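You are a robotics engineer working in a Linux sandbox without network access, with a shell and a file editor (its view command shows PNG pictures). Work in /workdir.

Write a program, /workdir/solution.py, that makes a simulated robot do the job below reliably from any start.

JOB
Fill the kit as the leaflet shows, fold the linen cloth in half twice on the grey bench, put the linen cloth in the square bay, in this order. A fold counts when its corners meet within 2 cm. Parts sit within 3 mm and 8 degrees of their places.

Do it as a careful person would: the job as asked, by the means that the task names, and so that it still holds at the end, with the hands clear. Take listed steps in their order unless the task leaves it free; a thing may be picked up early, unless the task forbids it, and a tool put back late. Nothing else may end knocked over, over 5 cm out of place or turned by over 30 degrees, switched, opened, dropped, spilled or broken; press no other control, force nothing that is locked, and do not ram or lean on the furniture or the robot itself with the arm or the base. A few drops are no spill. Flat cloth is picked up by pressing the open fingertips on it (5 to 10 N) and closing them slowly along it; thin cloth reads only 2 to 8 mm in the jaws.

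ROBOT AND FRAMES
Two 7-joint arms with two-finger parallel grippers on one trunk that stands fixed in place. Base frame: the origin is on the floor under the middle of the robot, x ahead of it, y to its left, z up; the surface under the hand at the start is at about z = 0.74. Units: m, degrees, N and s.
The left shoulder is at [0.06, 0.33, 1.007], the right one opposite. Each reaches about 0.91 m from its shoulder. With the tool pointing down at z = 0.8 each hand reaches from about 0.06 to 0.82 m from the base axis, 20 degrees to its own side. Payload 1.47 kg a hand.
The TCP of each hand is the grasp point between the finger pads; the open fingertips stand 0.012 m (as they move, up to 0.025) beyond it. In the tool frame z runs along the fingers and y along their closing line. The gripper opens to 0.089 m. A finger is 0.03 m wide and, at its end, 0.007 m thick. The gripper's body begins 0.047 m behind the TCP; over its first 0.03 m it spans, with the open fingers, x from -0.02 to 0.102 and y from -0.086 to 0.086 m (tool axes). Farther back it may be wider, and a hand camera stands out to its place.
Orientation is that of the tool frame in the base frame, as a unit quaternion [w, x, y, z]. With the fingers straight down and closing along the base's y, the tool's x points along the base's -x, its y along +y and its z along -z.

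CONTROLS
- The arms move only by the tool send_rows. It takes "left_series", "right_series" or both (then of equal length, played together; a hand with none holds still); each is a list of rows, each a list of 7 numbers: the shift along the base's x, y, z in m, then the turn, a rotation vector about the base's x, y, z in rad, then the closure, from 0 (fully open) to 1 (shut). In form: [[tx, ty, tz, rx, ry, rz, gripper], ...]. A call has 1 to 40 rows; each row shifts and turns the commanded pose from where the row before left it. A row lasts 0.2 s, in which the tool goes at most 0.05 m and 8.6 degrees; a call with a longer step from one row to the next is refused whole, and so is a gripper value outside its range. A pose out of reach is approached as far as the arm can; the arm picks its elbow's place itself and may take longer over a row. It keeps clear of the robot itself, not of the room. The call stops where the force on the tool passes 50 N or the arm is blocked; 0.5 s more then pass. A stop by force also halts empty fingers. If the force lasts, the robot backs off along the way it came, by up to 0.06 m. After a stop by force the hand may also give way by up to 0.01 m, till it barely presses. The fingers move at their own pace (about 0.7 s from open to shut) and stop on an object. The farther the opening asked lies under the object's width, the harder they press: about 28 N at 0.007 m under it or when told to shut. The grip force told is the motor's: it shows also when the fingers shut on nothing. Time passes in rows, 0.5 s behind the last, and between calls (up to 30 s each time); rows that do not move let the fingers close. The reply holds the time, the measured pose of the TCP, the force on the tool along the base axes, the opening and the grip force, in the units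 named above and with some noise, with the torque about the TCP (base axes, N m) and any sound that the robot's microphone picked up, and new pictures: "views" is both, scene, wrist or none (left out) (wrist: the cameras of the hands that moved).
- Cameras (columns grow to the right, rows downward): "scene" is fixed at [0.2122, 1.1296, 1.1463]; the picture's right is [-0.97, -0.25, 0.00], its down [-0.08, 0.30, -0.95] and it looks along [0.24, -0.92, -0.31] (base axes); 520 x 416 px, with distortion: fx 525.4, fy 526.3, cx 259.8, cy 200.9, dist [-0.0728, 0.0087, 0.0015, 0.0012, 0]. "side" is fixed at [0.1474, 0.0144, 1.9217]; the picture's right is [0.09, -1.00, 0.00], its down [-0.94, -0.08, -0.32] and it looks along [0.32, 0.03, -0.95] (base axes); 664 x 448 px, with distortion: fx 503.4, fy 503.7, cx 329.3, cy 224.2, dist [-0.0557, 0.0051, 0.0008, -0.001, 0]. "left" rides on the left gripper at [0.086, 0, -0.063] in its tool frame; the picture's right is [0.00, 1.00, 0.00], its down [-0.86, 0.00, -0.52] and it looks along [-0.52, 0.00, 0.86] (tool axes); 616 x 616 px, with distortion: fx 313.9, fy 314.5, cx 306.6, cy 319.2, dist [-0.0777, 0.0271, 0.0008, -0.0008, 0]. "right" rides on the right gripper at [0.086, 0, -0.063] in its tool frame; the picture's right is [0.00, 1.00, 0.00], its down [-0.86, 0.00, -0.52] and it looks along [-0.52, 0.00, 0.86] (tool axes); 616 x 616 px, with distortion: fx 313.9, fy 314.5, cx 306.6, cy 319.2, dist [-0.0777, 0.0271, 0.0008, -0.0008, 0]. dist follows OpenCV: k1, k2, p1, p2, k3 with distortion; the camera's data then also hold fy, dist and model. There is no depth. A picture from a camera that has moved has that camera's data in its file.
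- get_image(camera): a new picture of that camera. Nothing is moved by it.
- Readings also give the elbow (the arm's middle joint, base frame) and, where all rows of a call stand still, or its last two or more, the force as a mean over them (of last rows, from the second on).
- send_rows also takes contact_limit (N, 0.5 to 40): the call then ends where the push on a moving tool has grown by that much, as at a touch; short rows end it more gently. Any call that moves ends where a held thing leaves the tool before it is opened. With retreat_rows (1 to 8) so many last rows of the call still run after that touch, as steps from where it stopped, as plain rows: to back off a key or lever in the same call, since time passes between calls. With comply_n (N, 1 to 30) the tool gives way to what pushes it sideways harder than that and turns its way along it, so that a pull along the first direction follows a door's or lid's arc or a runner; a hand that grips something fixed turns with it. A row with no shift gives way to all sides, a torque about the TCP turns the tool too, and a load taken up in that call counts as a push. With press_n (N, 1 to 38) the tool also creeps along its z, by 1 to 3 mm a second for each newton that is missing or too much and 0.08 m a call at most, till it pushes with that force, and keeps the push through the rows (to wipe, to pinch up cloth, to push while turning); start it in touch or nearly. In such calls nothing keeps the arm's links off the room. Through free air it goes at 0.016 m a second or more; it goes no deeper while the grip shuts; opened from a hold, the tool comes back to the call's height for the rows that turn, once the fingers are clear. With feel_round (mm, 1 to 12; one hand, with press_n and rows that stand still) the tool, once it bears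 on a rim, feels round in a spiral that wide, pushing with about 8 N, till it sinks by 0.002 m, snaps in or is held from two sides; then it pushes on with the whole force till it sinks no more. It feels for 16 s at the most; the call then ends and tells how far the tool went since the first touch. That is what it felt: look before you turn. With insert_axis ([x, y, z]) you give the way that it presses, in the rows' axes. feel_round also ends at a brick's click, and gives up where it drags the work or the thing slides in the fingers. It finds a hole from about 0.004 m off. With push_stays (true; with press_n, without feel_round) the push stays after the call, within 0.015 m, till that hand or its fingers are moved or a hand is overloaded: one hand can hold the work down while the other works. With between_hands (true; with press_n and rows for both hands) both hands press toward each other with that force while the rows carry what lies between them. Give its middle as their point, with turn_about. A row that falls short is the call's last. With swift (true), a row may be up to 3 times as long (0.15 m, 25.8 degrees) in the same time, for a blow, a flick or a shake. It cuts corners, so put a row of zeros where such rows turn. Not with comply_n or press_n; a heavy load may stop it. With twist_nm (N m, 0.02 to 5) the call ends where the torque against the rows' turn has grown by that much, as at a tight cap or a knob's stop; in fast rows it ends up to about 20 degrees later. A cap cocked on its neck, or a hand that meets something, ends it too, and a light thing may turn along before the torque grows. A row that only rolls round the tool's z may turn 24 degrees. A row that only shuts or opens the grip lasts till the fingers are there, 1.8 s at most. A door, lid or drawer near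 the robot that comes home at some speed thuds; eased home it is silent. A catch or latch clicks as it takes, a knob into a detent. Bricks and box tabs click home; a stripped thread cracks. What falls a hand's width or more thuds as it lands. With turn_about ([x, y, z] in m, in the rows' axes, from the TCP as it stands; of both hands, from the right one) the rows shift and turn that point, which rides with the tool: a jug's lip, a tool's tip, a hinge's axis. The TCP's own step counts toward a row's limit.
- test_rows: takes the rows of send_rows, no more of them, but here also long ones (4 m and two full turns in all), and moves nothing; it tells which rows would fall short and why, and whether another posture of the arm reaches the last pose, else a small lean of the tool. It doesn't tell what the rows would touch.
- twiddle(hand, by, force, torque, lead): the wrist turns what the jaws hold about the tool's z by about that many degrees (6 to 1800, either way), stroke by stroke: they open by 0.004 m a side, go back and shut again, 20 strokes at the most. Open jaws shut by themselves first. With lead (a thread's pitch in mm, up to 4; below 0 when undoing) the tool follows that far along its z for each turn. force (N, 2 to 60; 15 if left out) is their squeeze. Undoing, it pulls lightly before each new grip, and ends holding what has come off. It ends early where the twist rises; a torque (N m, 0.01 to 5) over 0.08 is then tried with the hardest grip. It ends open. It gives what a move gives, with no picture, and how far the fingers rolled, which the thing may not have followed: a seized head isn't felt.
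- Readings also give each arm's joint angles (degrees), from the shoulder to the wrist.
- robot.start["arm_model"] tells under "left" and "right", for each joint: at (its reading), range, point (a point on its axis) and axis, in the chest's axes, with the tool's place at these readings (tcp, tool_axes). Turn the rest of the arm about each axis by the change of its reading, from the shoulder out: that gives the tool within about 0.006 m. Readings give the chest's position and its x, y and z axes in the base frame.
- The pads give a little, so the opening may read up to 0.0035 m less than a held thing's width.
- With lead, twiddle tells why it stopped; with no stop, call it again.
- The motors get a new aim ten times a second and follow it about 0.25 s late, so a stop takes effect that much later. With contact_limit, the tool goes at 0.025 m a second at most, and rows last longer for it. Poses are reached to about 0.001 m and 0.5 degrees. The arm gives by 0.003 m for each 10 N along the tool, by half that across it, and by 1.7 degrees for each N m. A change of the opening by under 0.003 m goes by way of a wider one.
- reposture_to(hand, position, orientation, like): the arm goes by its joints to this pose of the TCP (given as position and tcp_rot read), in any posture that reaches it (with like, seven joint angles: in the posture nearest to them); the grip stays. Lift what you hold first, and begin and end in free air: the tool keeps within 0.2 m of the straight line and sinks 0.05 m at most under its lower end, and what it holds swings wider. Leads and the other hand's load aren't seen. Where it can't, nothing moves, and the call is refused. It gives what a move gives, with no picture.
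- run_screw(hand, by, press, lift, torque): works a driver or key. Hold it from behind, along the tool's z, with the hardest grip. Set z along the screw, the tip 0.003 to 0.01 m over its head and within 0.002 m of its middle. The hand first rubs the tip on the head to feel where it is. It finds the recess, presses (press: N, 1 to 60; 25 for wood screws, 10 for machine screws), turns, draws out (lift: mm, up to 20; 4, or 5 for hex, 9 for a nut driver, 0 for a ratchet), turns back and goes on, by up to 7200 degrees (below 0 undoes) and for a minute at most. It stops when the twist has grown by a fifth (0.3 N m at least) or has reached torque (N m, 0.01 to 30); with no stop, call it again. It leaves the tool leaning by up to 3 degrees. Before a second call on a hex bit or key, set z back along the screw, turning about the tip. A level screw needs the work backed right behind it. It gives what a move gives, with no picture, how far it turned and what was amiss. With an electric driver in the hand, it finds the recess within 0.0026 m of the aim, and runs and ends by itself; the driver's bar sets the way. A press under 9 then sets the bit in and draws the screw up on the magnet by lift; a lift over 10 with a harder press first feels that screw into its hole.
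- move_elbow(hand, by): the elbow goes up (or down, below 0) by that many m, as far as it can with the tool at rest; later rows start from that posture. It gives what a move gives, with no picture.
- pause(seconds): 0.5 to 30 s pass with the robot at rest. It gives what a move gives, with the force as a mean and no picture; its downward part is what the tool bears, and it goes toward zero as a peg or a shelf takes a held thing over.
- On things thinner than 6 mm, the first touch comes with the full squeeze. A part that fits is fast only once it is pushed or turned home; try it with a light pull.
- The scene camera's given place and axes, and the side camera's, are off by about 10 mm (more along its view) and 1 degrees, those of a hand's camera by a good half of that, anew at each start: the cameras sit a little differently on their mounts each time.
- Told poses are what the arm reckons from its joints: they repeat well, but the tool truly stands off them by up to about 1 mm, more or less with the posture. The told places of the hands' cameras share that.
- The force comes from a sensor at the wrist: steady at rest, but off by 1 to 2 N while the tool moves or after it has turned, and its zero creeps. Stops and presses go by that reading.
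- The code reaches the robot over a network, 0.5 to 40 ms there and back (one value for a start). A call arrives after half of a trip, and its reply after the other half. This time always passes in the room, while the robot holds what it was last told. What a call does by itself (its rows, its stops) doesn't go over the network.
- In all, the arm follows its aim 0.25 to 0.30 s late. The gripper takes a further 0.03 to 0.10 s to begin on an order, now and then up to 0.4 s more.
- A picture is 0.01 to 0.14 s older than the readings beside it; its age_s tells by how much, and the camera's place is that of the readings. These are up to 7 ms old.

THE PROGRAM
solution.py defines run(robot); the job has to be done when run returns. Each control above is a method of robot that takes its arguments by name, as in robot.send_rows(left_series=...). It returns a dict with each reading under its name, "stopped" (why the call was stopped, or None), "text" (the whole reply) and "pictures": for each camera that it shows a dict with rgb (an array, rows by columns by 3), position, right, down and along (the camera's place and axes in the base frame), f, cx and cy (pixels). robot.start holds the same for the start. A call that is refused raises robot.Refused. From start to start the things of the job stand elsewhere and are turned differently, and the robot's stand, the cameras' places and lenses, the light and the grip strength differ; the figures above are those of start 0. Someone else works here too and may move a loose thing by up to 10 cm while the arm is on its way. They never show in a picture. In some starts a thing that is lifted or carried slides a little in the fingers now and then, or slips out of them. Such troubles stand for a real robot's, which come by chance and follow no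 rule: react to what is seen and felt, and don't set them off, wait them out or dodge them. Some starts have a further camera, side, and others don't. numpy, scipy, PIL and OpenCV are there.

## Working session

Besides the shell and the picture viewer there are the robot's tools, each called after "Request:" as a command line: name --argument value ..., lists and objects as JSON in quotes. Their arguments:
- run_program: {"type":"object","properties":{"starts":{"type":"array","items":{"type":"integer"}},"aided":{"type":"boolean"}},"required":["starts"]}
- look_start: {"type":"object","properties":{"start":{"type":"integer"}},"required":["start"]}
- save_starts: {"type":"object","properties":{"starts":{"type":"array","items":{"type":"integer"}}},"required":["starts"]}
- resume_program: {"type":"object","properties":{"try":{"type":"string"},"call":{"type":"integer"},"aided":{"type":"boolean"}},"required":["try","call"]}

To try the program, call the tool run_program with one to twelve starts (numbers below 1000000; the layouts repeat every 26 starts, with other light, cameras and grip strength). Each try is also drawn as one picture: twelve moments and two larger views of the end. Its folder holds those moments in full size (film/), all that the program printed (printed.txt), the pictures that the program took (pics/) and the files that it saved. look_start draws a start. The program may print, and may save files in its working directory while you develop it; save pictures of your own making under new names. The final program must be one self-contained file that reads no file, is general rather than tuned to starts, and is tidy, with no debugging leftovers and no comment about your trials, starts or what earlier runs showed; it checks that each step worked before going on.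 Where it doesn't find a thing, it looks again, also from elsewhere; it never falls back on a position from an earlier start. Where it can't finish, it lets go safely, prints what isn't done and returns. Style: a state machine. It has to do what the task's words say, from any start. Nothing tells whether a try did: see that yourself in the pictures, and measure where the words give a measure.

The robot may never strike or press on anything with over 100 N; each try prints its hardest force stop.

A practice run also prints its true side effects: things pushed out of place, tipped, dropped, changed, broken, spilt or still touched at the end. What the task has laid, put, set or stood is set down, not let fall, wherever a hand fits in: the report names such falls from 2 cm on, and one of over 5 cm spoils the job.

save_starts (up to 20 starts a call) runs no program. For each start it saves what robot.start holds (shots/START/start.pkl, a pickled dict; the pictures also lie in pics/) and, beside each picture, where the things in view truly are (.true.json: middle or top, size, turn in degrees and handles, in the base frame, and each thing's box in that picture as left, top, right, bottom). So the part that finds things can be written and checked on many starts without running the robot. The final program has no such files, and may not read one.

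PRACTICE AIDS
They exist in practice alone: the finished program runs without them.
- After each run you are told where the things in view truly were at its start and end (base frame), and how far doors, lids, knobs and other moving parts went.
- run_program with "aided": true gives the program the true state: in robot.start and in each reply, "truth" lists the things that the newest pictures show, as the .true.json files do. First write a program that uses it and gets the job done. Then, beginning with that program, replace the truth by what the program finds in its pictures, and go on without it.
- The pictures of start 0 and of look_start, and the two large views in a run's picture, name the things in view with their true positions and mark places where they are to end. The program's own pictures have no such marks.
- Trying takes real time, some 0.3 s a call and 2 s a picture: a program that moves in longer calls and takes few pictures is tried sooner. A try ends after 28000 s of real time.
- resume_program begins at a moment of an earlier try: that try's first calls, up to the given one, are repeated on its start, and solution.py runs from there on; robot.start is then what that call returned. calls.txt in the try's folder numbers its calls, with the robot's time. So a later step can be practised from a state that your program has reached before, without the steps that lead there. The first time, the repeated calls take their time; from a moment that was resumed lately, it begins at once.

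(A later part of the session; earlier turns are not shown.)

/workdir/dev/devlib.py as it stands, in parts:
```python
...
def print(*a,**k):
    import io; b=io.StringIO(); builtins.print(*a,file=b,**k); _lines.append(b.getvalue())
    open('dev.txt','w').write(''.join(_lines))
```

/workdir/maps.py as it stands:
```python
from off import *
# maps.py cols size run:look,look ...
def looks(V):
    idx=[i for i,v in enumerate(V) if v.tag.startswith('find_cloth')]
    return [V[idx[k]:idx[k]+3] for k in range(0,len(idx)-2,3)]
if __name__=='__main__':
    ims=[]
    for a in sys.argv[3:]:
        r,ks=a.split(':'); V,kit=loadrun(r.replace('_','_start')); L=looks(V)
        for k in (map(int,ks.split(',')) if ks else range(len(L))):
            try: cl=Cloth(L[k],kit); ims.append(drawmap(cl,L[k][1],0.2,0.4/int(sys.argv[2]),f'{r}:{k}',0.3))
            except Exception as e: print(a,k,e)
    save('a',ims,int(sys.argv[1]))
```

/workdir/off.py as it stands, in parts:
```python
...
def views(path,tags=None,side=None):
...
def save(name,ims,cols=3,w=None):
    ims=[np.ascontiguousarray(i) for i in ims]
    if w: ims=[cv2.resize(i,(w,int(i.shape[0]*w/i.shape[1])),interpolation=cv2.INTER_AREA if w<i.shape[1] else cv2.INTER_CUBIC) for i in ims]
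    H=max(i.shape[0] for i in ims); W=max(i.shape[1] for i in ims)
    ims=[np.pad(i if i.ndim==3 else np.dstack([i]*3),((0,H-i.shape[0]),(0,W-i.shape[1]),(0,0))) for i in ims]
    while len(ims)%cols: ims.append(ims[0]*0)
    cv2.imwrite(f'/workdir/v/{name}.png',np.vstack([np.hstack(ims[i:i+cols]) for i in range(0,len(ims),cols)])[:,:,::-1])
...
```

```bash
cd /workdir && cat dev/r18.py; for d in $(grep -l -e '^  pressed' runs/*/dev.txt | sort -V | xargs -n1 dirname); do echo "== $d $(grep -h -e '^ARG' $d/solution.py | cut -c1-150)"; grep -v -e '^CAL' -e '^  !' $d/dev.txt | cut -c1-110 | head -14; done | grep -A14 '== runs/110'; sed -n '/def stow/,/^$/p' runs/111_start27/solution.py | head -40; grep -n '^BAY_\|^ARCH' runs/111_start27/solution.py; cat offf.py
```

```text
def show(tag,R,z=0.758):
    peek(R); print(f'  {tag} {R.opening*1000:.1f} F{R.force[1]:.0f},{R.force[2]:.0f}',stack(heading(-90),z),'mid',mm(own().mean(0)[1]-KIT.middle[1]),'top',mm(TRUTH['linen cloth']['top_z']-z))
def iron(F,front=0.038,o0=0.055,o1=0.08,force=6.0,fixed=0.0):
    R=F.rig.right; back=heading(F.kit.yaw-90); end=F.kit.at(*BAY_END); fr=slanted(R,end,back,0.0); p=end-front*back+0.006*UP
    w=pad_way(p,fr,-back,o0,step=0.008); print('allows',F.planner.allows(R,w))
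    R.travel(Way(w.position+0.1*UP,fr)); R.move(Way(w.position+0.03*UP,closure=w.closure,rows=3),w)
    R.move(Way(rows=8),press_n=force,**DOWN); show('pressed',R)
    for o in np.linspace(o0,o1,3)[1:]:
        d=(o-R.opening)/2*(1-fixed)*back
        R.move(Way(R.position+d,closure=closure_for(o),rows=4),Way(rows=1),press_n=force,**DOWN); show('',R)
    R.move(Way(R.position+0.08*UP,step=0.01)); show('free',R)
@guarded
def run(robot):
    global KIT
    job,F,R=resume(robot); KIT=F.kit; show('start',R)
    for a in ARG: iron(F,**a)
    F.view_of_bay()
== runs/110_start47 ARG=[dict(),dict(force=9.0)]
  start 88.6 F0,-0 S20 b 5,2,6,-12 s 0,0,0,0 z 0,1,1,12 mid -142 top 26
allows True
  pressed 55.3 F0,5 S20 b 5,2,6,-12 s 0,0,0,0 z 0,1,1,12 mid -142 top 26
   67.9 F1,4 S20 b 4,1,5,-11 s 1,0,0,0 z -1,0,1,12 mid -149 top 23
   81.2 F2,4 S21 b 4,2,5,-12 s 1,-1,1,-1 z -1,0,1,12 mid -161 top 21
  free 80.5 F0,1 S19 b 4,1,5,-11 s 0,-1,0,0 z 0,1,2,12 mid -162 top 21
allows True
  pressed 56.0 F-1,9 S19 b 4,1,5,-11 s 1,0,0,0 z 0,1,2,12 mid -162 top 15
   68.9 F1,7 S19 b 4,2,5,-10 s 1,-1,1,-1 z -1,0,1,12 mid -167 top 15
   81.2 F2,7 S12 b 2,0,2,-5 s 1,0,0,0 z -1,0,1,9 mid -169 top 15
  free 80.1 F0,0 S15 b 3,1,3,-6 s 1,0,0,-2 z 0,0,1,12 mid -169 top 19
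== runs/112_start48 ARG=[(0.008,-0.004,0),(0.006,0.0,6)]
  a0.26 137x143 f0.96 PACKET S23 b 0,0,3,-3 s 2,1,1,-3 z 3,3,0,22
  start F-0 S23 b 0,0,3,-3 s 2,1,1,-3 z 3,3,0,22 top 22
    def stow(self):
        """Pin the packet behind its crease, push the crease up to an arch against the pin, and draw the packet into the bay by it."""
        def pinning(point, back, opening, **options):
            return pad_way(point, slanted(hand, pin, back, np.degrees(0.0012 / (opening + 0.007))), back, opening, **options)

    def stow_cloth(self):
        self.folder.stow()
        return State.EVEN_CLOTH

500:BAY_X, BAY_Y = (-0.087, 0.087), (-0.170, 0.004)
501:BAY_MIDDLE = (0.0, -0.083)
1562:ARCH_LENGTH = 0.055
1563:BAY_PATH = ((0.12, 0.038), (0.03, 0.03), (0.012, 0.014), (0.0, 0.008))
1564:BAY_END = (0.0, BAY_MIDDLE[1] + 0.03, FLOOR_Z)
from off import *
from maps import looks
import libcat
def folder(r,k):
    V,kit=loadrun(r); L=looks(V)[k]; rig=L[-1].rig; sc=Scene(rig,kit)
    for p in LEAFLET: sc.placements[p]=standing(p,kit.at(*p.pocket,SEAT_Z))
    Folder.view_of_bay=lambda s:None
    F=Folder(rig,sc); F.cloth=Cloth(L,kit); return F
class Got(Exception): pass
def grab(s,plan): raise Got(plan)
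Folder.pinch=grab
def span(h,w):
    along=w.frame[:,2]; arm=w.position-WRIST_BEHIND_TCP*along-h.shoulder; ahead=arm@along
    return np.hypot(ahead,norm(arm-ahead*along)-WRIST_OFFSET), norm(arm[:2])
if __name__=='__main__':
  for r,k,b in (('108_start28',2,12),('105_start23',3,12),('108_start29',2,180)):
    F=folder(r,k); F.back=heading(b)
    try: F.fold_once()
    except Got as g: p=g.args[0]
    print(r,pplan(p,F.kit)); c=p.carries[1]; h=c.hand
    for w in c.ways:
        a=h.easy_posture(w.position,w.frame); print('  ',w.position.round(3),np.round(span(h,w),3),round(h.roll(w.position,w.frame)),None if a is None else (a.round(),h.chain.elbow(a).round(2)))
  print(h.chain.limits)
```

```bash
cd /workdir && cat > /tmp/v1.py <<'E'
from off import *
ims=[]
for r in ('119_start38','119_start66','119_start69','119_start42'):
    V=views(f'{r}',tags=['stow_cloth'])
    print(len(V))
    for v in V[1:4]:
        ims.append(v.rgb[150:600,80:530])
    ims.append(V[4].rgb[100:500,100:500])
    ims.append(V[5].rgb[150:600,80:530] if len(V)>5 else ims[-1]*0)
save('a',ims,5,380)
E
./py /tmp/v1.py 2>&1 | tail -4
```

```text
6
6
6
5
```

View /workdir/v/a.png

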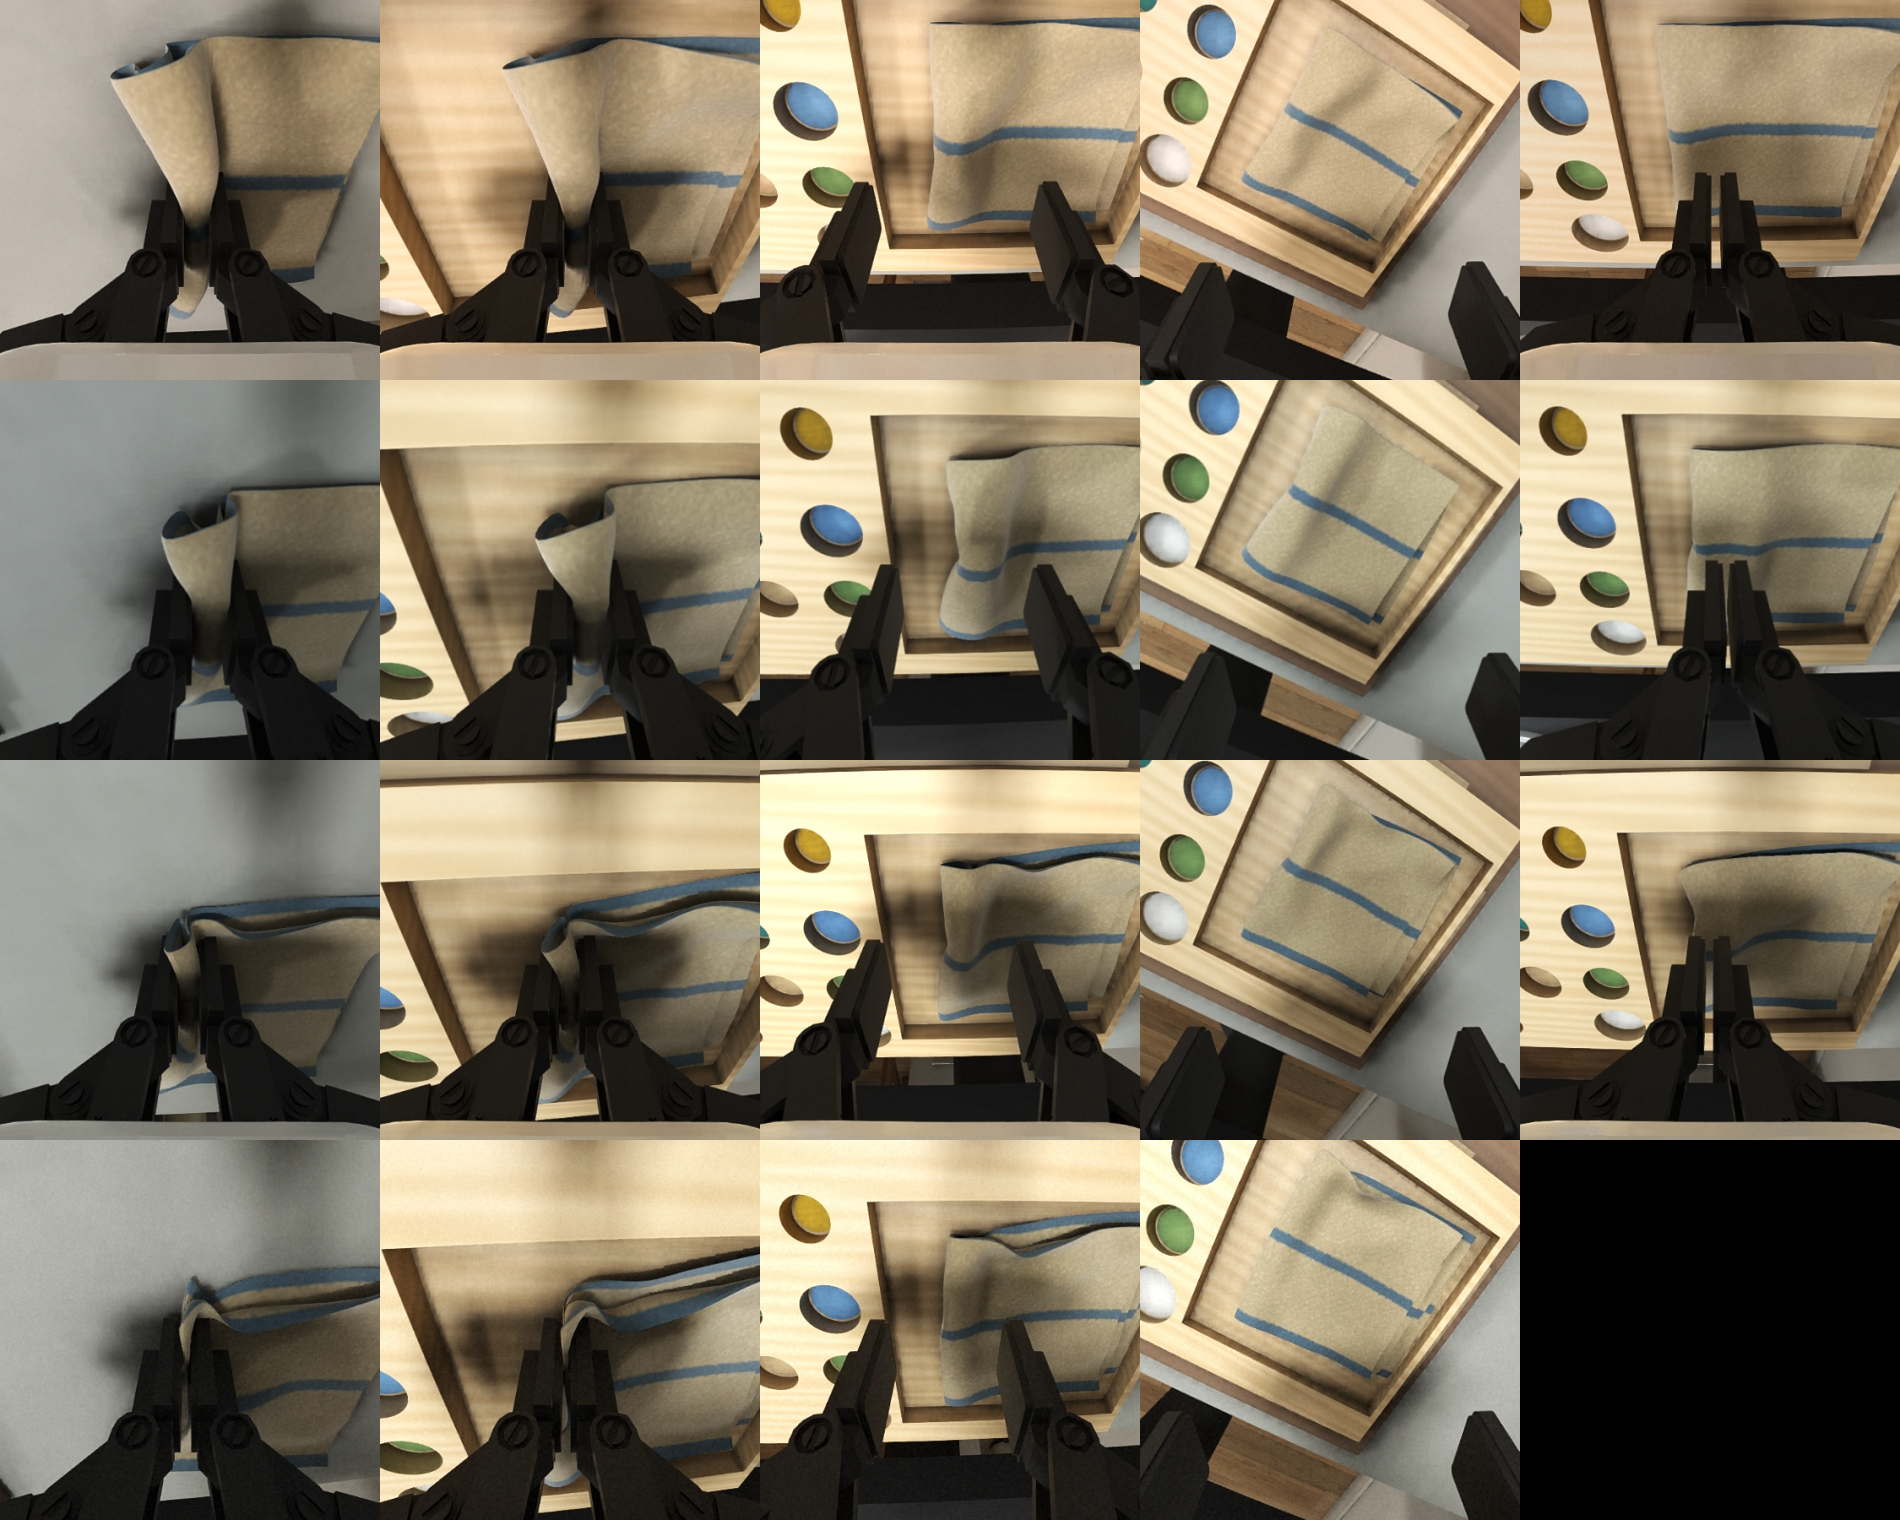

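```bash
cd /workdir; wc -l src/*.py; cat src/i_folder.py
```

```text
    88 src/a_base.py
   285 src/b_motion.py
   107 src/c_camera.py
   232 src/d_kit.py
   241 src/e_parts.py
   158 src/f_plan.py
   184 src/g_filler.py
   245 src/h_cloth.py
   708 src/i_folder.py
   258 src/z_job.py
  2506 total
# --------------------------------------------------------------------------
# Handling the cloth
# --------------------------------------------------------------------------

HOLD_OPENING = 0.001
PINCH_FORCE = 7.0
EDGE_INSET = 0.012
HOVER = 0.08
LOOK_Z = 1.06
FREE_Z = 0.92
TRUNK_FRONT = 0.2
LEFT_STANDBY = (0.36, 0.2)
ATTITUDES = np.array(list(itertools.product((0, 180), range(-60, 61, 15), (0, 15, 30, 42, -15))))
CLOTH_AREAS = ((0.05, -0.38), (0.2, -0.3), (0.2, -0.5), (-0.05, -0.5), (-0.05, -0.28))
DOWNWARD = [0.0, 0.0, -1.0]

# Places to lay the cloth: how far from the bench's front and from the board, and what speaks against them.
BENCH_PLACES = ((0.022, 0.025, 0.0), (0.07, 0.025, 0.5), (0.12, 0.025, 1.0), (0.008, 0.01, 2.0))
STRIP_PLACES = ((0.07, 0.015, 0.0), (0.1, 0.015, 0.3), (0.125, 0.015, 0.6), (0.05, 0.008, 1.5))

# A corner that has been pinched stays curled, which makes the open cloth look sheared by this much.
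CURL = 0.004

# The strip is propped on the rim of the bay, so that a finger can get under its end.
OVERHANG = 0.011
PROP_RISE = vec(0.0, -0.012, 0.038)
PROPPED_LENGTH = 0.261
PROP_FOOT = -0.245

# The path of the lower pad's edge under that end: how far it is past the bay's wall and over the rim, and the opening.
BITE_PATH = ((-0.028, -0.0085, 0.034), (-0.004, -0.0085, 0.034), (-0.004, 0.0, 0.03), (0.004, 0.009, 0.005), (0.005, 0.01, 0.0))

# The packet is carried by an arch of this length; the rear pad's way into the bay: how far short of its end, how high.
ARCH_LENGTH = 0.055
ARCH_INSET = 0.045
BAY_PATH = ((0.12, 0.038), (0.03, 0.03), (0.012, 0.014), (0.0, 0.008))
BAY_END = (0.07 - ARCH_INSET, BAY_MIDDLE[1] + 0.076 - ARCH_LENGTH, FLOOR_Z)


def parked(hand, kit):
    """Where a hand waits out of the other's way."""
    place = vec(0.36, 0.5) if hand.side == "left" else kit.at(-0.03, -0.42, 0.0)[:2]
    return Way(vec(place, LOOK_Z), tool_frame(-180.0))


def holds_cloth(hand):
    return hand.closure > 0.98 and max(0.0006, 0.0003 + FULL_OPENING * (1.0 - hand.closure)) < hand.opening < 0.02


def nip_offset(frame):
    """From the TCP to the lowest edge of the shut fingertips."""
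    return frame @ vec(-0.015 * np.clip(frame[2, 0] / 0.17, -1.0, 1.0), 0.0, TIP_BEYOND_TCP)


def slanted(hand, point, inward, tilt):
    """The frame in which the fingers close along inward, and point that way by the tilt."""
    upright = min((tool_frame(bearing(inward) + side) for side in (90.0, -90.0)), key=lambda frame: abs(hand.roll(point, frame)))
    return turn(np.cross(inward, UP), tilt) @ upright


def nip_way(point, frame, **options):
    return Way(point - nip_offset(frame), frame, **options)


def pad_way(point, frame, side, opening, **options):
    """The waypoint that puts the edge of the pad on one side at a point."""
    pad = nip_offset(frame) + frame @ vec(0.0, np.sign(frame[:, 1] @ side) * opening / 2, tip_beyond(opening) - TIP_BEYOND_TCP)
    return Way(point - pad, frame, closure_for(opening), **options)


def pinning(point, level, opening, onward, rise, **options):
    """The waypoint that tilts a level frame so that one pad's edge is at a point, and the other lies onward and higher by the rise."""
    frame = turn(np.cross(onward, UP), min(np.degrees(rise / (opening + 0.007)), 7.5)) @ level
    return pad_way(point, frame, -onward, opening, **options)


@dataclass
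class Pinch:
    """Where a hand takes the cloth, and the way in which the ridge between its pads should run."""
    hand: Hand
    point: np.ndarray
    ridge: float
    opening: float
    flap: float = 0.0  # length of the cloth that it takes up ahead of the nip
    skim: float = 0.0  # how high the fingers pass over that flap once it is laid
    slack: float = 0.0  # by how much the ridge may run askew
    shift: object = 0.0  # how far the hand goes along the bench from there
    retries: tuple = ()  # after a miss: shifts of the point, each with its opening


@dataclass
class Course:
    """A way to draw hanging cloth out flat: the nips' path, with the fingers' tilt toward the trailing cloth."""
    path: np.ndarray
    tilts: np.ndarray
    back: np.ndarray
    ridge: float
    middle: np.ndarray
    opening: float
    cost: float = 0.0
    left_aside: object = 0.0  # how far the left nip keeps off the path


@dataclass(eq=False)
class Stance:
    """An attitude of a hand (its flip, how far it stands askew, its lean), and its waypoints at a row of places."""
    hand: Hand
    attitude: np.ndarray
    ways: list
    cost: float
    shift: object = 0.0

    def way(self, index, lift=0.0, **options):
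        return Way(self.ways[index].position + self.shift + lift * UP, self.ways[index].frame, **options)

    @cached_property
    def skeletons(self):
        return np.array([self.hand.skeleton(way.position, way.frame) for way in (self.ways[0], self.ways[-1])])


@dataclass
class Plan:
    """For each pinch, the hand's stance at it and along the course."""
    cost: float
    pinches: list = None
    course: Course = None
    takes: list = None
    carries: list = None


def crowding(stances):
    """What speaks against the arms standing so at one time."""
    gap = min((norm(one.skeletons[:, None] - other.skeletons[:, :, None]).min()
               for one, other in itertools.combinations(stances, 2)), default=1.0)
    return np.inf if gap < 0.12 else 3.0 * ramp(gap, 0.18, 0.12)


def trailing_path(length, run):
    """The path by which cloth that hangs this long is laid and dragged taut."""
    shares = np.array([1.0, 0.75, 0.5, 0.25, 0.1])
    return [(run + 0.02, length + 0.04, 40.0), *zip(run * shares, length * shares ** 0.8, 40.0 * shares)]


def combing_path(length, run):
    """Likewise for cloth that is lowered in front of the bench and drawn in over its edge."""
    return [(run, length + 0.06, 25.0), (run, 0.05, 25.0), (0.05, 0.025, 5.0)]


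class Planner:
    """Finds how the hands can stand at the cloth and carry it."""

    def __init__(self, scene):
        self.scene, self.kit, self.obstacles = scene, scene.kit, scene.obstacles()

    def has_room(self, stance, opening):
        gaps = np.array([self.scene.gaps(way.position, way.frame, opening, self.obstacles) for way in stance.ways])
        return np.all(gaps > (0.008, -0.003))

    def allows(self, hand, way):
        opening = FULL_OPENING * (1.0 - way.closure)
        gaps = np.array(self.scene.gaps(way.position, way.frame, opening, self.obstacles))
        return hand.can_take(way.position, way.frame, 0.005) and np.all(gaps > (0.008, -0.002))

    def are_apart(self, stances, opening):
        """Whether grippers that stand so keep clear of each other."""
        return all(self.scene.gaps(one.position, one.frame, opening, gripper_points(other.position, other.frame, opening))[0] > 0.015
                   for one, other in itertools.permutations([stance.way(0) for stance in stances], 2))

    def course(self, end, yaw, side, path, opening, depth, cost=0.0):
        """A course in the kit's frame; seen from the left hand toward the right one, the cloth trails left (1) or right (-1)."""
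        path, back = np.array(path, float), side * heading(yaw + self.kit.yaw)
        end = self.kit.to_base(end)
        return Course(end + path[:, :2] @ np.array([back, UP]), path[:, 2], back, yaw + self.kit.yaw - 90.0,
                      end + depth / 2 * back, opening, cost)

    def courses(self, depth, width, pinch, sides=(1, -1), yaws=(0, 12, 24, 36), places=BENCH_PLACES):
        """Ways to lay cloth of this size on the bench, each with a last stroke over the pinched flap."""
        length, finish = depth - pinch.flap, [(0.015, 0.01, 0.0), (0.0, 0.003, 0.0), (-pinch.opening, pinch.skim, 0.0)]
        for yaw, (ahead, aside, awkward), side in itertools.product(yaws, places, sides):
            half = abs(turn(UP, yaw)) @ vec(depth, width, 0.0) / 2
            middle = vec(BENCH_FRONT + ahead + half[0], BOARD_Y[0] - aside - half[1], BENCH_Z)
            end = middle + (pinch.flap - depth / 2) * side * heading(yaw)
            starts = [(trailing_path(length, length + trail), 0.5 + (0.15 - trail) / 0.04) for trail in (0.15, 0.11, 0.07)]
            if side < 0:
                to_edge = (2 * half[0] + ahead + 0.03) / heading(yaw)[0] - pinch.flap
                starts = [(combing_path(length, to_edge), 0.0), *starts[1:]]
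            for start, cost in starts:
                cost += yaw / 24.0 + awkward
                course = self.course(end, yaw, side, start + finish, pinch.opening, length - pinch.flap, cost)
                if course.path[:, 0].min() - abs(course.back[1]) * width / 2 > TRUNK_FRONT:
                    yield course

    def folding_courses(self, pinch, span):
        """Ways to lay the halves on each other on the bench, and then again with their left end on the rim."""
        for course in self.courses(CLOTH_SIDE / 2, CLOTH_SIDE, pinch, (-1,), (0,), STRIP_PLACES):
            left_nip = self.kit.from_base(course.middle)[1] + span / 2 + PROP_RISE[1]
            shift = (BAY_Y[0] + OVERHANG - EDGE_INSET - left_nip) * heading(self.kit.yaw + 90.0)
            propped = np.arange(2 * len(course.path) - 1) >= len(course.path) - 1
            yield replace(course, path=np.vstack([course.path[:-1], course.path + shift]), middle=course.middle + shift,
                          tilts=vec(course.tilts[:-1], course.tilts), left_aside=np.outer(propped, PROP_RISE))

    def stances(self, pinch, points, ridge, tilts):
        """The stances in which a hand reaches all the points, tilted as given, with its ridge running this way."""
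        hand = pinch.hand
        for attitude in ATTITUDES[abs(ATTITUDES[:, 1]) <= pinch.slack]:
            flip, askew, lean = attitude
            frames = tilts @ tool_frame(ridge + flip + askew, lean)
            ways = [nip_way(point, frame) for point, frame in zip(points, frames)]
            margin = min(hand.reach_margin(way.position, way.frame) for way in ways)
            if margin > 0.008 and all(hand.can_take(way.position, way.frame) for way in ways):
                yield Stance(hand, attitude, ways, (askew / 40.0) ** 2 + (lean / 40.0) ** 2 + ramp(margin, 0.03, 0.0))

    def takes(self, pinches):
        """The best ways for the hands to stand at their pinches at one time with their costs, a few for each way to face."""
        options = [[stance for stance in self.stances(pinch, (pinch.point, pinch.point + HOVER * UP, pinch.point + pinch.shift),
                                                      pinch.ridge, [np.eye(3)] * 3)
                    if self.has_room(stance, pinch.opening)] for pinch in pinches]
        pairings = [(sum(stance.cost for stance in stances) + crowding(stances), stances) for stances in itertools.product(*options)]
        chosen, counts = [], Counter()
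        for cost, stances in sorted(pairings, key=lambda pairing: pairing[0]):
            flips = tuple(stance.attitude[0] for stance in stances)
            if cost < np.inf and counts[flips] < 15 and self.are_apart(stances, pinches[0].opening):
                counts[flips] += 1
                chosen.append((cost, stances))
        return chosen

    def plan(self, pinches, span, courses, sag=0.0):
        """The best way to lay the cloth by pinches that are held this far apart, and at first closer by the sag."""
        def strain(take, carry):
            flipped, askew, lean = carry.attitude - take.attitude
            return np.inf if flipped else carry.cost + (askew / 25.0) ** 2 + (lean / 20.0) ** 2

        @lru_cache(maxsize=None)
        def best_carry(take, carries, opening):
            for carry in sorted(carries, key=lambda carry: strain(take, carry)):
                rolls = [take.hand.roll(stance.ways[0].position, stance.ways[0].frame) for stance in (take, carry)]
                if strain(take, carry) < best.cost and abs(rolls[1] - rolls[0]) < 170.0 and has_room(carry, opening):
                    return strain(take, carry), carry
            return np.inf, None

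        choices, best, has_room = self.takes(pinches), Plan(np.inf), lru_cache(maxsize=None)(self.has_room)
        for course in sorted(courses, key=lambda course: course.cost):
            if not choices or course.cost + choices[0][0] > best.cost:
                break
            tilts = np.array([turn(np.cross(course.back, UP), tilt) for tilt in course.tilts])
            half = span / 2 * heading(course.ridge)
            options = [tuple(self.stances(pinch, path, course.ridge, tilts))
                       for pinch, path in zip(pinches, (course.path - half + course.left_aside, course.path + half))]
            for stance in options[-1]:
                stance.shift = -sag * heading(course.ridge)
            for cost, takes in choices:
                costs, carries = zip(*(best_carry(*pair, course.opening) for pair in zip(takes, options)))
                cost += course.cost + sum(costs)
                if cost < best.cost and crowding(carries) < np.inf and self.are_apart(carries, course.opening):
                    best = Plan(cost, pinches, course, takes, carries)
        return best


class Folder:
    """The steps by which the hands open, fold and carry the cloth."""

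    def __init__(self, rig, scene):
        self.rig, self.kit, self.planner = rig, scene.kit, Planner(scene)
        self.cloth, self.areas = None, itertools.cycle(CLOTH_AREAS)
        self.last_seen = self.kit.at(*next(self.areas), BENCH_Z)
        self.back, self.last_nip = heading(0.0), np.zeros(3)
        self.doubted = self.left_missed = False
        self.empty_bay = self.view_of_bay()

    # ---- Moves

    def hands_at_work(self):
        left, right = self.rig.left, self.rig.right
        return [left, right] if self.kit.from_base(left.position)[1] < KIT_Y[1] else [right]

    def rise(self, hand, closure=None):
        hand.move(Way(vec(hand.position[:2], max(hand.position[2], FREE_Z)), closure=closure))

    def approach(self, pinches, stances):
        """Bring the fingers over their pinches; the left arm, which may reach under the right one, is never the higher."""
        for pinch, stance in zip(pinches[::-1], stances[::-1]):
            hand = pinch.hand
            self.rise(hand, closure_for(pinch.opening))
            high = hand.within_reach(stance.way(0, FREE_Z - stance.ways[0].position[2]), 0.008)
            if hand is self.rig.right:
                hand.travel(high)
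            else:
                hand.travel(Way(vec(LEFT_STANDBY, LOOK_Z), tool_frame(-200.0)))
                hand.move(high)
        self.rig.together({stance.hand: [stance.way(0, HOVER)] for stance in stances})

    def withdraw_left(self):
        left, right = self.rig.left, self.rig.right
        if left in self.hands_at_work():
            homeward = 0.04 * heading(bearing(left.shoulder - left.position))
< truncated lines 308-467 >
...self.on_free_bench(middle, 0.28)
            for shift in ((self.last_seen - middle) * (1, 1, 0), vec(-0.05, 0.0, BENCH_Z + 0.06 - middle[2])):
                with suppress(Trouble):
                    self.rig.together({hand: [hand.within_reach(Way(hand.position + shift, hand.frame, step=0.01), 0.005)]
                                       for hand in hands}, contact_limit=8.0)
        self.rig.together({hand: [Way(closure=min(hand.closure, closure_for(0.035)), rows=3), Way(rows=2)] for hand in hands})
        lift = max(0.0, FREE_Z - 0.04 - min(hand.position[2] for hand in hands))
        with suppress(Trouble):
            self.rig.together({hand: [Way(hand.position + lift * UP, step=0.02)] for hand in hands})
        self.withdraw_left()

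    # ---- Looks

    def on_surface(self, point, thickness=0.0):
        return vec(point[:2], self.kit.surface(point) + thickness)

    def on_free_bench(self, point, margin):
        """The nearest place on the bench right of the kit that lies this far from its ends."""
        x, y, _ = self.kit.from_base(point)
        return self.kit.at(np.clip(x, BENCH_FRONT + margin / 2, 0.25), np.clip(y, BENCH_END + margin, BOARD_Y[0] - margin / 2), BENCH_Z)

    def look(self):
        """See the cloth from three sides; where it does not show, the next look goes elsewhere."""
        hand, yaws = self.rig.right, (-110.0, -180.0, -250.0)
        self.rise(hand, 0.0)
        for _ in range(3):
            views, place, self.last_seen = [], self.on_free_bench(self.last_seen, 0.15), self.kit.at(*next(self.areas), BENCH_Z)
            for yaw in yaws if hand.roll(hand.position, hand.frame) > 0 else yaws[::-1]:
                hand.travel(hand.within_reach(viewpoint(place, 0.32, yaw, 15.0, 12.0)))
                views.append(hand.look())
            self.cloth = Cloth(views, self.kit)
            self.last_seen = self.cloth.map.middle
            if norm(self.on_free_bench(self.last_seen, 0.15) - place) < 0.09:
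                return
        raise Trouble("the cloth lies at the edge of the pictures")

    @property
    def box(self):
        return self.cloth.map.box(self.back)

    def worst_corner(self):
        """If the cloth is about spread out: the gap at the corner that lies farthest off its place, that place, and the way to it."""
        cloth, box = self.cloth.map, self.box
        if cloth.area < 0.88 * CLOTH_SIDE ** 2 or max(box.depth, box.width) > CLOTH_SIDE + 0.03:
            return np.inf, None, None
        places = cloth.quadrangle(box)
        for ends, starts in (([2, 3], [1, 0]), ([1, 2], [0, 3])):
            sides = places[ends] - places[starts]
            if ends == [2, 3] or box.width < CLOTH_SIDE - 0.015:
                places[ends] = places[starts] + unit(sides) * np.maximum(norm(sides), CLOTH_SIDE + 0.004)[:, None]
        place = max(places, key=cloth.gap)
        nearest = cloth.outline[norm(cloth.outline - place).argmin()]
        return cloth.gap(place), place, unit(unit(place - nearest) + 0.3 * unit(place - box.middle))

    def is_open(self):
        cloth, box = self.cloth.map, self.box
        return (cloth.area > 0.915 * CLOTH_SIDE ** 2 and cloth.lies_flat(box, CLOTH_SIDE, CLOTH_SIDE, 0.03, 0.89)
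                and max(map(cloth.gap, cloth.quadrangle(box))) < 0.018 and self.worst_corner()[0] < 0.03)

    def skew(self):
        """How far the open cloth's shear is off, and the ends of the diagonal that is too short."""
        tips = self.cloth.map.tips(self.cloth.map.box(heading(180.0)))
        aside = (tips[2:].mean(0) - tips[:2].mean(0)) @ unit(tips[1] - tips[0]) - CURL
        return abs(aside), tips[int(aside > 0.0)::2]

    def strip(self):
        """If the cloth lies folded once with an end over the bay: its middle line, from the bay's wall to its far end."""
        outward, spread = heading(self.kit.yaw - 90.0), self.kit.from_base(self.cloth.map.outline)[:, 1]
        if spread.max() < BOARD_Y[0] or spread.min() > PROP_FOOT - 0.1:
            return None
        part = self.cloth.map.right_of(PROP_FOOT)
        box = part.box(outward)
        if not part.lies_flat(box, box.depth, CLOTH_SIDE / 2, 0.025, 0.88):
            return None
        far, cut = part.quadrangle(box).reshape(2, 2, 3).mean(1)
        wall = far + (cut - far) * (BAY_Y[0] - self.kit.from_base(far)[1]) / ((far - cut) @ outward)
        fits = 0.0 < PROPPED_LENGTH - norm(far - wall) < 0.035 and abs(self.kit.from_base(wall)[0]) < BAY_X[1] - 0.025
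        return (wall, far) if fits else None

    def is_folded_twice(self, slack, share):
        return self.cloth.map.lies_flat(self.box, CLOTH_SIDE / 2, CLOTH_SIDE / 2, slack, share)

    def view_of_bay(self):
        hand = self.rig.right
        self.rise(hand, 0.0)
        hand.travel(hand.within_reach(viewpoint(self.kit.at(*BAY_MIDDLE, FLOOR_Z), 0.25, -150.0, 10.0, 12.0)))
        return hand.look()

    def look_into_bay(self):
        self.cloth = None
        return ClothMap.of_bay(self.view_of_bay(), self.empty_bay, self.kit)

    def is_stowed(self, packet):
        """Whether the cloth in the bay lies within it and is still folded."""
        places = self.kit.from_base(packet.outline)[:, :2]
        return np.all(abs(places - BAY_MIDDLE) < BAY_X[1] + 0.014) and np.ptp(places[:, 1]) < CLOTH_SIDE / 2 + 0.025

    # ---- Opening

    def corner_pinch(self, hand, corner, other):
        """The pinch at a corner, for lifting the edge that leads to another one."""
        edge = int(other.striped < 0.4) if corner.striped > 0.4 else int(np.argmax(corner.edges @ (other.tip - corner.tip)))
        along, across = corner.edges[edge], corner.edges[1 - edge]
        ridge = bearing(along if hand is self.rig.left else -along)
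        retries = ((-0.006 * along - 0.004 * across, 0.028), (0.004 * along + 0.002 * across, 0.042))
        return Pinch(hand, self.on_surface(corner.tip + 0.017 * along + 0.014 * across), ridge, 0.035, 0.03, 0.0035, 45.0, retries=retries)

    def edge_pinches(self, least_merit):
        """Pinches at pairs of corners that may end one edge, the likeliest first; the edge that was last held counts for less."""
        pairs = [(edge_merit(*pair), pair) for pair in itertools.combinations(self.cloth.corners[:8], 2)
                 if 0.09 < norm(pair[0].tip - pair[1].tip) < CLOTH_SIDE + 0.015]
        pairs += [(0.7 * pair[0].score * pair[1].score, pair) for pair in self.cloth.map.hems()]
        pairs = [(merit * (0.25 if norm((pair[0].tip + pair[1].tip) / 2 - self.last_nip) < 0.06 else 1.0), pair) for merit, pair in pairs]
        pairs.sort(key=lambda entry: -entry[0])
        ends = [sorted(pair, key=lambda corner: norm(corner.tip - self.rig.left.shoulder))
                for merit, pair in pairs[:3] if merit > max(least_merit, 0.6 * pairs[0][0])]
        return [[self.corner_pinch(self.rig.left, left, right), self.corner_pinch(self.rig.right, right, left)] for left, right in ends]

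    def plan_opening(self, pinches):
        return self.planner.plan(pinches, 0.235, self.planner.courses(CLOTH_SIDE, CLOTH_SIDE, pinches[0]), 0.05)

    def open(self, plan):
        """Lift the cloth by two corners, part the hands until the edge between them is taut, and lay it."""
        carry = plan.carries[1]
        self.pinch(plan)
        self.lift(plan, contact_limit=20.0)
        carry.shift = 0.0
        carry.hand.move(carry.way(0, step=0.0015), contact_limit=4.0)
        carry.shift = carry.hand.position - carry.way(0).position
        self.draw(plan)
        self.release(plan)

    def draw_near(self, pinch):
        """Slide the corner of a pinch toward the left hand."""
        self.left_missed = False
        corner = min(self.cloth.corners, key=lambda corner: norm(corner.tip - pinch.point))
        point = corner.tip + 0.035 * corner.inward
        toward = self.kit.at(BENCH_FRONT + 0.06, BOARD_Y[0] - 0.06, BENCH_Z) - vec(point[:2], BENCH_Z)
        self.slide([(self.rig.right, point, min(0.06, norm(toward)) * unit(toward))])

    def drape(self, point, ridge):
        """Lift the cloth by one point and draw it out lengthwise, so that other corners come to lie free."""
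        pinch = Pinch(self.rig.right, self.on_surface(point), ridge, 0.035, 0.03, 0.0035, 60.0)
        courses = list(self.planner.courses(1.38 * CLOTH_SIDE, CLOTH_SIDE, pinch))
        plan = min((self.planner.plan([replace(pinch, ridge=ridge + flip)], 0.0, courses) for flip in (0.0, 180.0)),
                   key=lambda plan: plan.cost)
        for step in (self.pinch, self.lift, self.draw, self.release):
            step(plan)

    def drape_by_corner(self):
        """Drape the cloth by a clear-cut corner that lies far from its middle or, if it lies slim, far from its long axis."""
        cloth, box = self.cloth, self.box
        weights = np.array([box.back * (box.depth < 2.2 * box.width), box.across * (box.width < 2.2 * box.depth)])
        corner = max(cloth.corners, key=lambda corner: corner.score * norm(weights @ (corner.tip - box.middle)) ** 2, default=None)
        if corner is None:
            self.drape(cloth.map.middle, 0.0)
        else:
            self.drape(corner.tip + 0.022 * corner.inward, bearing(corner.inward) + 90.0)

    # ---- Folding

    def flatten(self):
        """Iron the worst corner toward its place, from behind where a flap that lies on top would end."""
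        gap, place, outward = self.worst_corner()
        behind = max(0.065, 2.0 * gap + 0.022)
        self.iron_on_bench(place + 0.008 * unit(self.box.middle - place) - behind * outward, outward, min(behind, 0.084), 0.0007)

    def square(self):
        """Stretch the shorter diagonal of the open cloth, by more than it lacks since it springs back."""
        skew, ends = self.skew()
        stretch = min(0.04, skew + 0.009)
        left, right = sorted(ends, key=lambda corner: norm(corner - self.rig.left.shoulder))
        self.slide([(hand, corner - 0.05 * outward, stretch / 2 * outward) for hand, corner, outward in
                    ((self.rig.left, left, unit(left - right)), (self.rig.right, right, unit(right - left)))])

    def fold_once(self):
        """Lift the open cloth by its middle line and lay it with the near half on top."""
        box, points = self.box, []
        for end in (-1.0, 1.0):
            local = (self.cloth.map.outline - box.at(0.0, end)) @ np.array([box.back, end * box.across]).T
            back = np.median(local[(local[:, 0] > 0.05) & (abs(local[:, 1] + 0.03) < 0.015), 0]) - CLOTH_SIDE / 2
            across = np.median(local[(abs(local[:, 0] - back) < 0.02) & (local[:, 1] > -0.05), 1]) - EDGE_INSET
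            points.append(box.at(0.0, end) + back * box.back + across * end * box.across)
        left, right = sorted(points, key=lambda point: norm(point - self.rig.left.shoulder))
        pinches = [Pinch(hand, point, bearing(right - left), 0.04, 0.02) for hand, point in ((self.rig.left, left), (self.rig.right, right))]
        span = norm(right - left)
        plan = self.planner.plan(pinches, span, self.planner.folding_courses(pinches[0], span))
        self.pinch(plan)
        for first, last in ((0, len(plan.course.path) // 2), (len(plan.course.path) // 2, -1)):
            self.lift(plan, first)
            self.draw(plan, first, last)
        self.release(plan)

    def fold_twice(self):
        """Take the strip by the end that overhangs, and turn that over onto the other end like a page."""
        hand, (wall, far) = self.rig.right, self.strip()
        along, overhang = unit(far - wall), PROPPED_LENGTH - norm(far - wall)
        self.bite(vec(wall[:2], RIM_Z), along)
        start, end = hand.position + nip_offset(hand.frame), far - (0.011 + overhang / 2) * along + 0.0015 * self.back + 0.012 * UP
        first_tilt, ways = angle_between(hand.frame[:, 2], -UP), []
        for share in np.linspace(0.0, 1.0, 9)[1:]:
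            cosine, sine, _ = heading(180.0 * share)
            point = start + (1.0 - cosine) / 2 * (end - start) + 0.083 * sine * UP
            ways.append(nip_way(point, slanted(hand, wall, along, first_tilt * (1.0 - share) - 20.0 * share), step=0.01))
        self.back, self.last_seen = along, far - CLOTH_SIDE / 4 * along
        hand.move(*ways, Way(rows=2))
        self.check_held(hand)
        self.slip_off(0.04)

    def smooth(self):
        """Iron the packet toward its loose corners."""
        corner = min(self.cloth.map.tips(self.box)[:2], key=lambda tip: tip[0])
        outward = unit(corner - self.box.middle)
        self.iron_on_bench(corner - 0.06 * outward, outward, 0.052, 0.0035)

    def grip_crease(self):
        """Pin the packet behind its crease and push the crease up to an arch against the pin; gives the pin, frame and way onward."""
        hand, box, widest = self.rig.right, self.box, ARCH_LENGTH + 0.008
        near, far = sorted(self.cloth.map.quadrangle(box)[2:], key=lambda end: end[0])
        point = far + ARCH_INSET * unit(near - far) + ARCH_LENGTH * box.back + 0.004 * UP
        level, onward = slanted(hand, point, box.back, 0.0), -box.back
        down = pinning(point, level, widest, onward, -0.0012, step=0.005)
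        if not self.planner.allows(hand, down):
            raise Trouble("the hand cannot get at the crease")
        self.reach_for(down, point)
        point += self.pin(down)
        for opening in np.linspace(widest, 0.0, 7)[1:-1]:
            hand.move(pinning(point, level, opening, onward, -0.0012, rows=3))
        hand.move(Way(pinning(point, level, 0.004, onward, -0.0012).position, closure=closure_for(HOLD_OPENING)), Way(rows=2))
        return point, level, onward

    def free_crease(self, point, level, onward):
        """Open the fingers with the rear one pressed down, so that the arch unrolls."""
        hand = self.rig.right
        point = point + self.pin(replace(pinning(point, level, 0.006, onward, -0.0012), closure=None))
        for opening in np.linspace(0.006, ARCH_LENGTH, 5)[1:]:
            hand.move(pinning(point, level, opening, onward, -0.0012, rows=3))
        self.unpin()

    def stow(self):
        """Draw the packet into the bay by its crease."""
        hand, end, inward = self.rig.right, self.kit.at(*BAY_END), heading(self.kit.yaw + 90.0)
        point, level, onward = self.grip_crease()
        if not 0.0015 < hand.opening < 0.02:
            self.free_crease(point + 0.003 * UP, level, onward)
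            raise Trouble("the fingers did not get all layers")
        squared = turn(UP, bearing(inward) - bearing(onward)) @ level
        ways = [pinning(point + 0.05 * UP + 0.04 * onward, level, 0.006, onward, -0.0012, step=0.005),
                *(pinning(end - short * inward + height * UP, squared, 0.006, inward, -0.0012, step=0.008) for short, height in BAY_PATH)]
        hand.move(*(replace(way, closure=None) for way in ways), Way(rows=2))
        self.check_held(hand)
        self.free_crease(end + BAY_PATH[-1][1] * UP, squared, inward)
```

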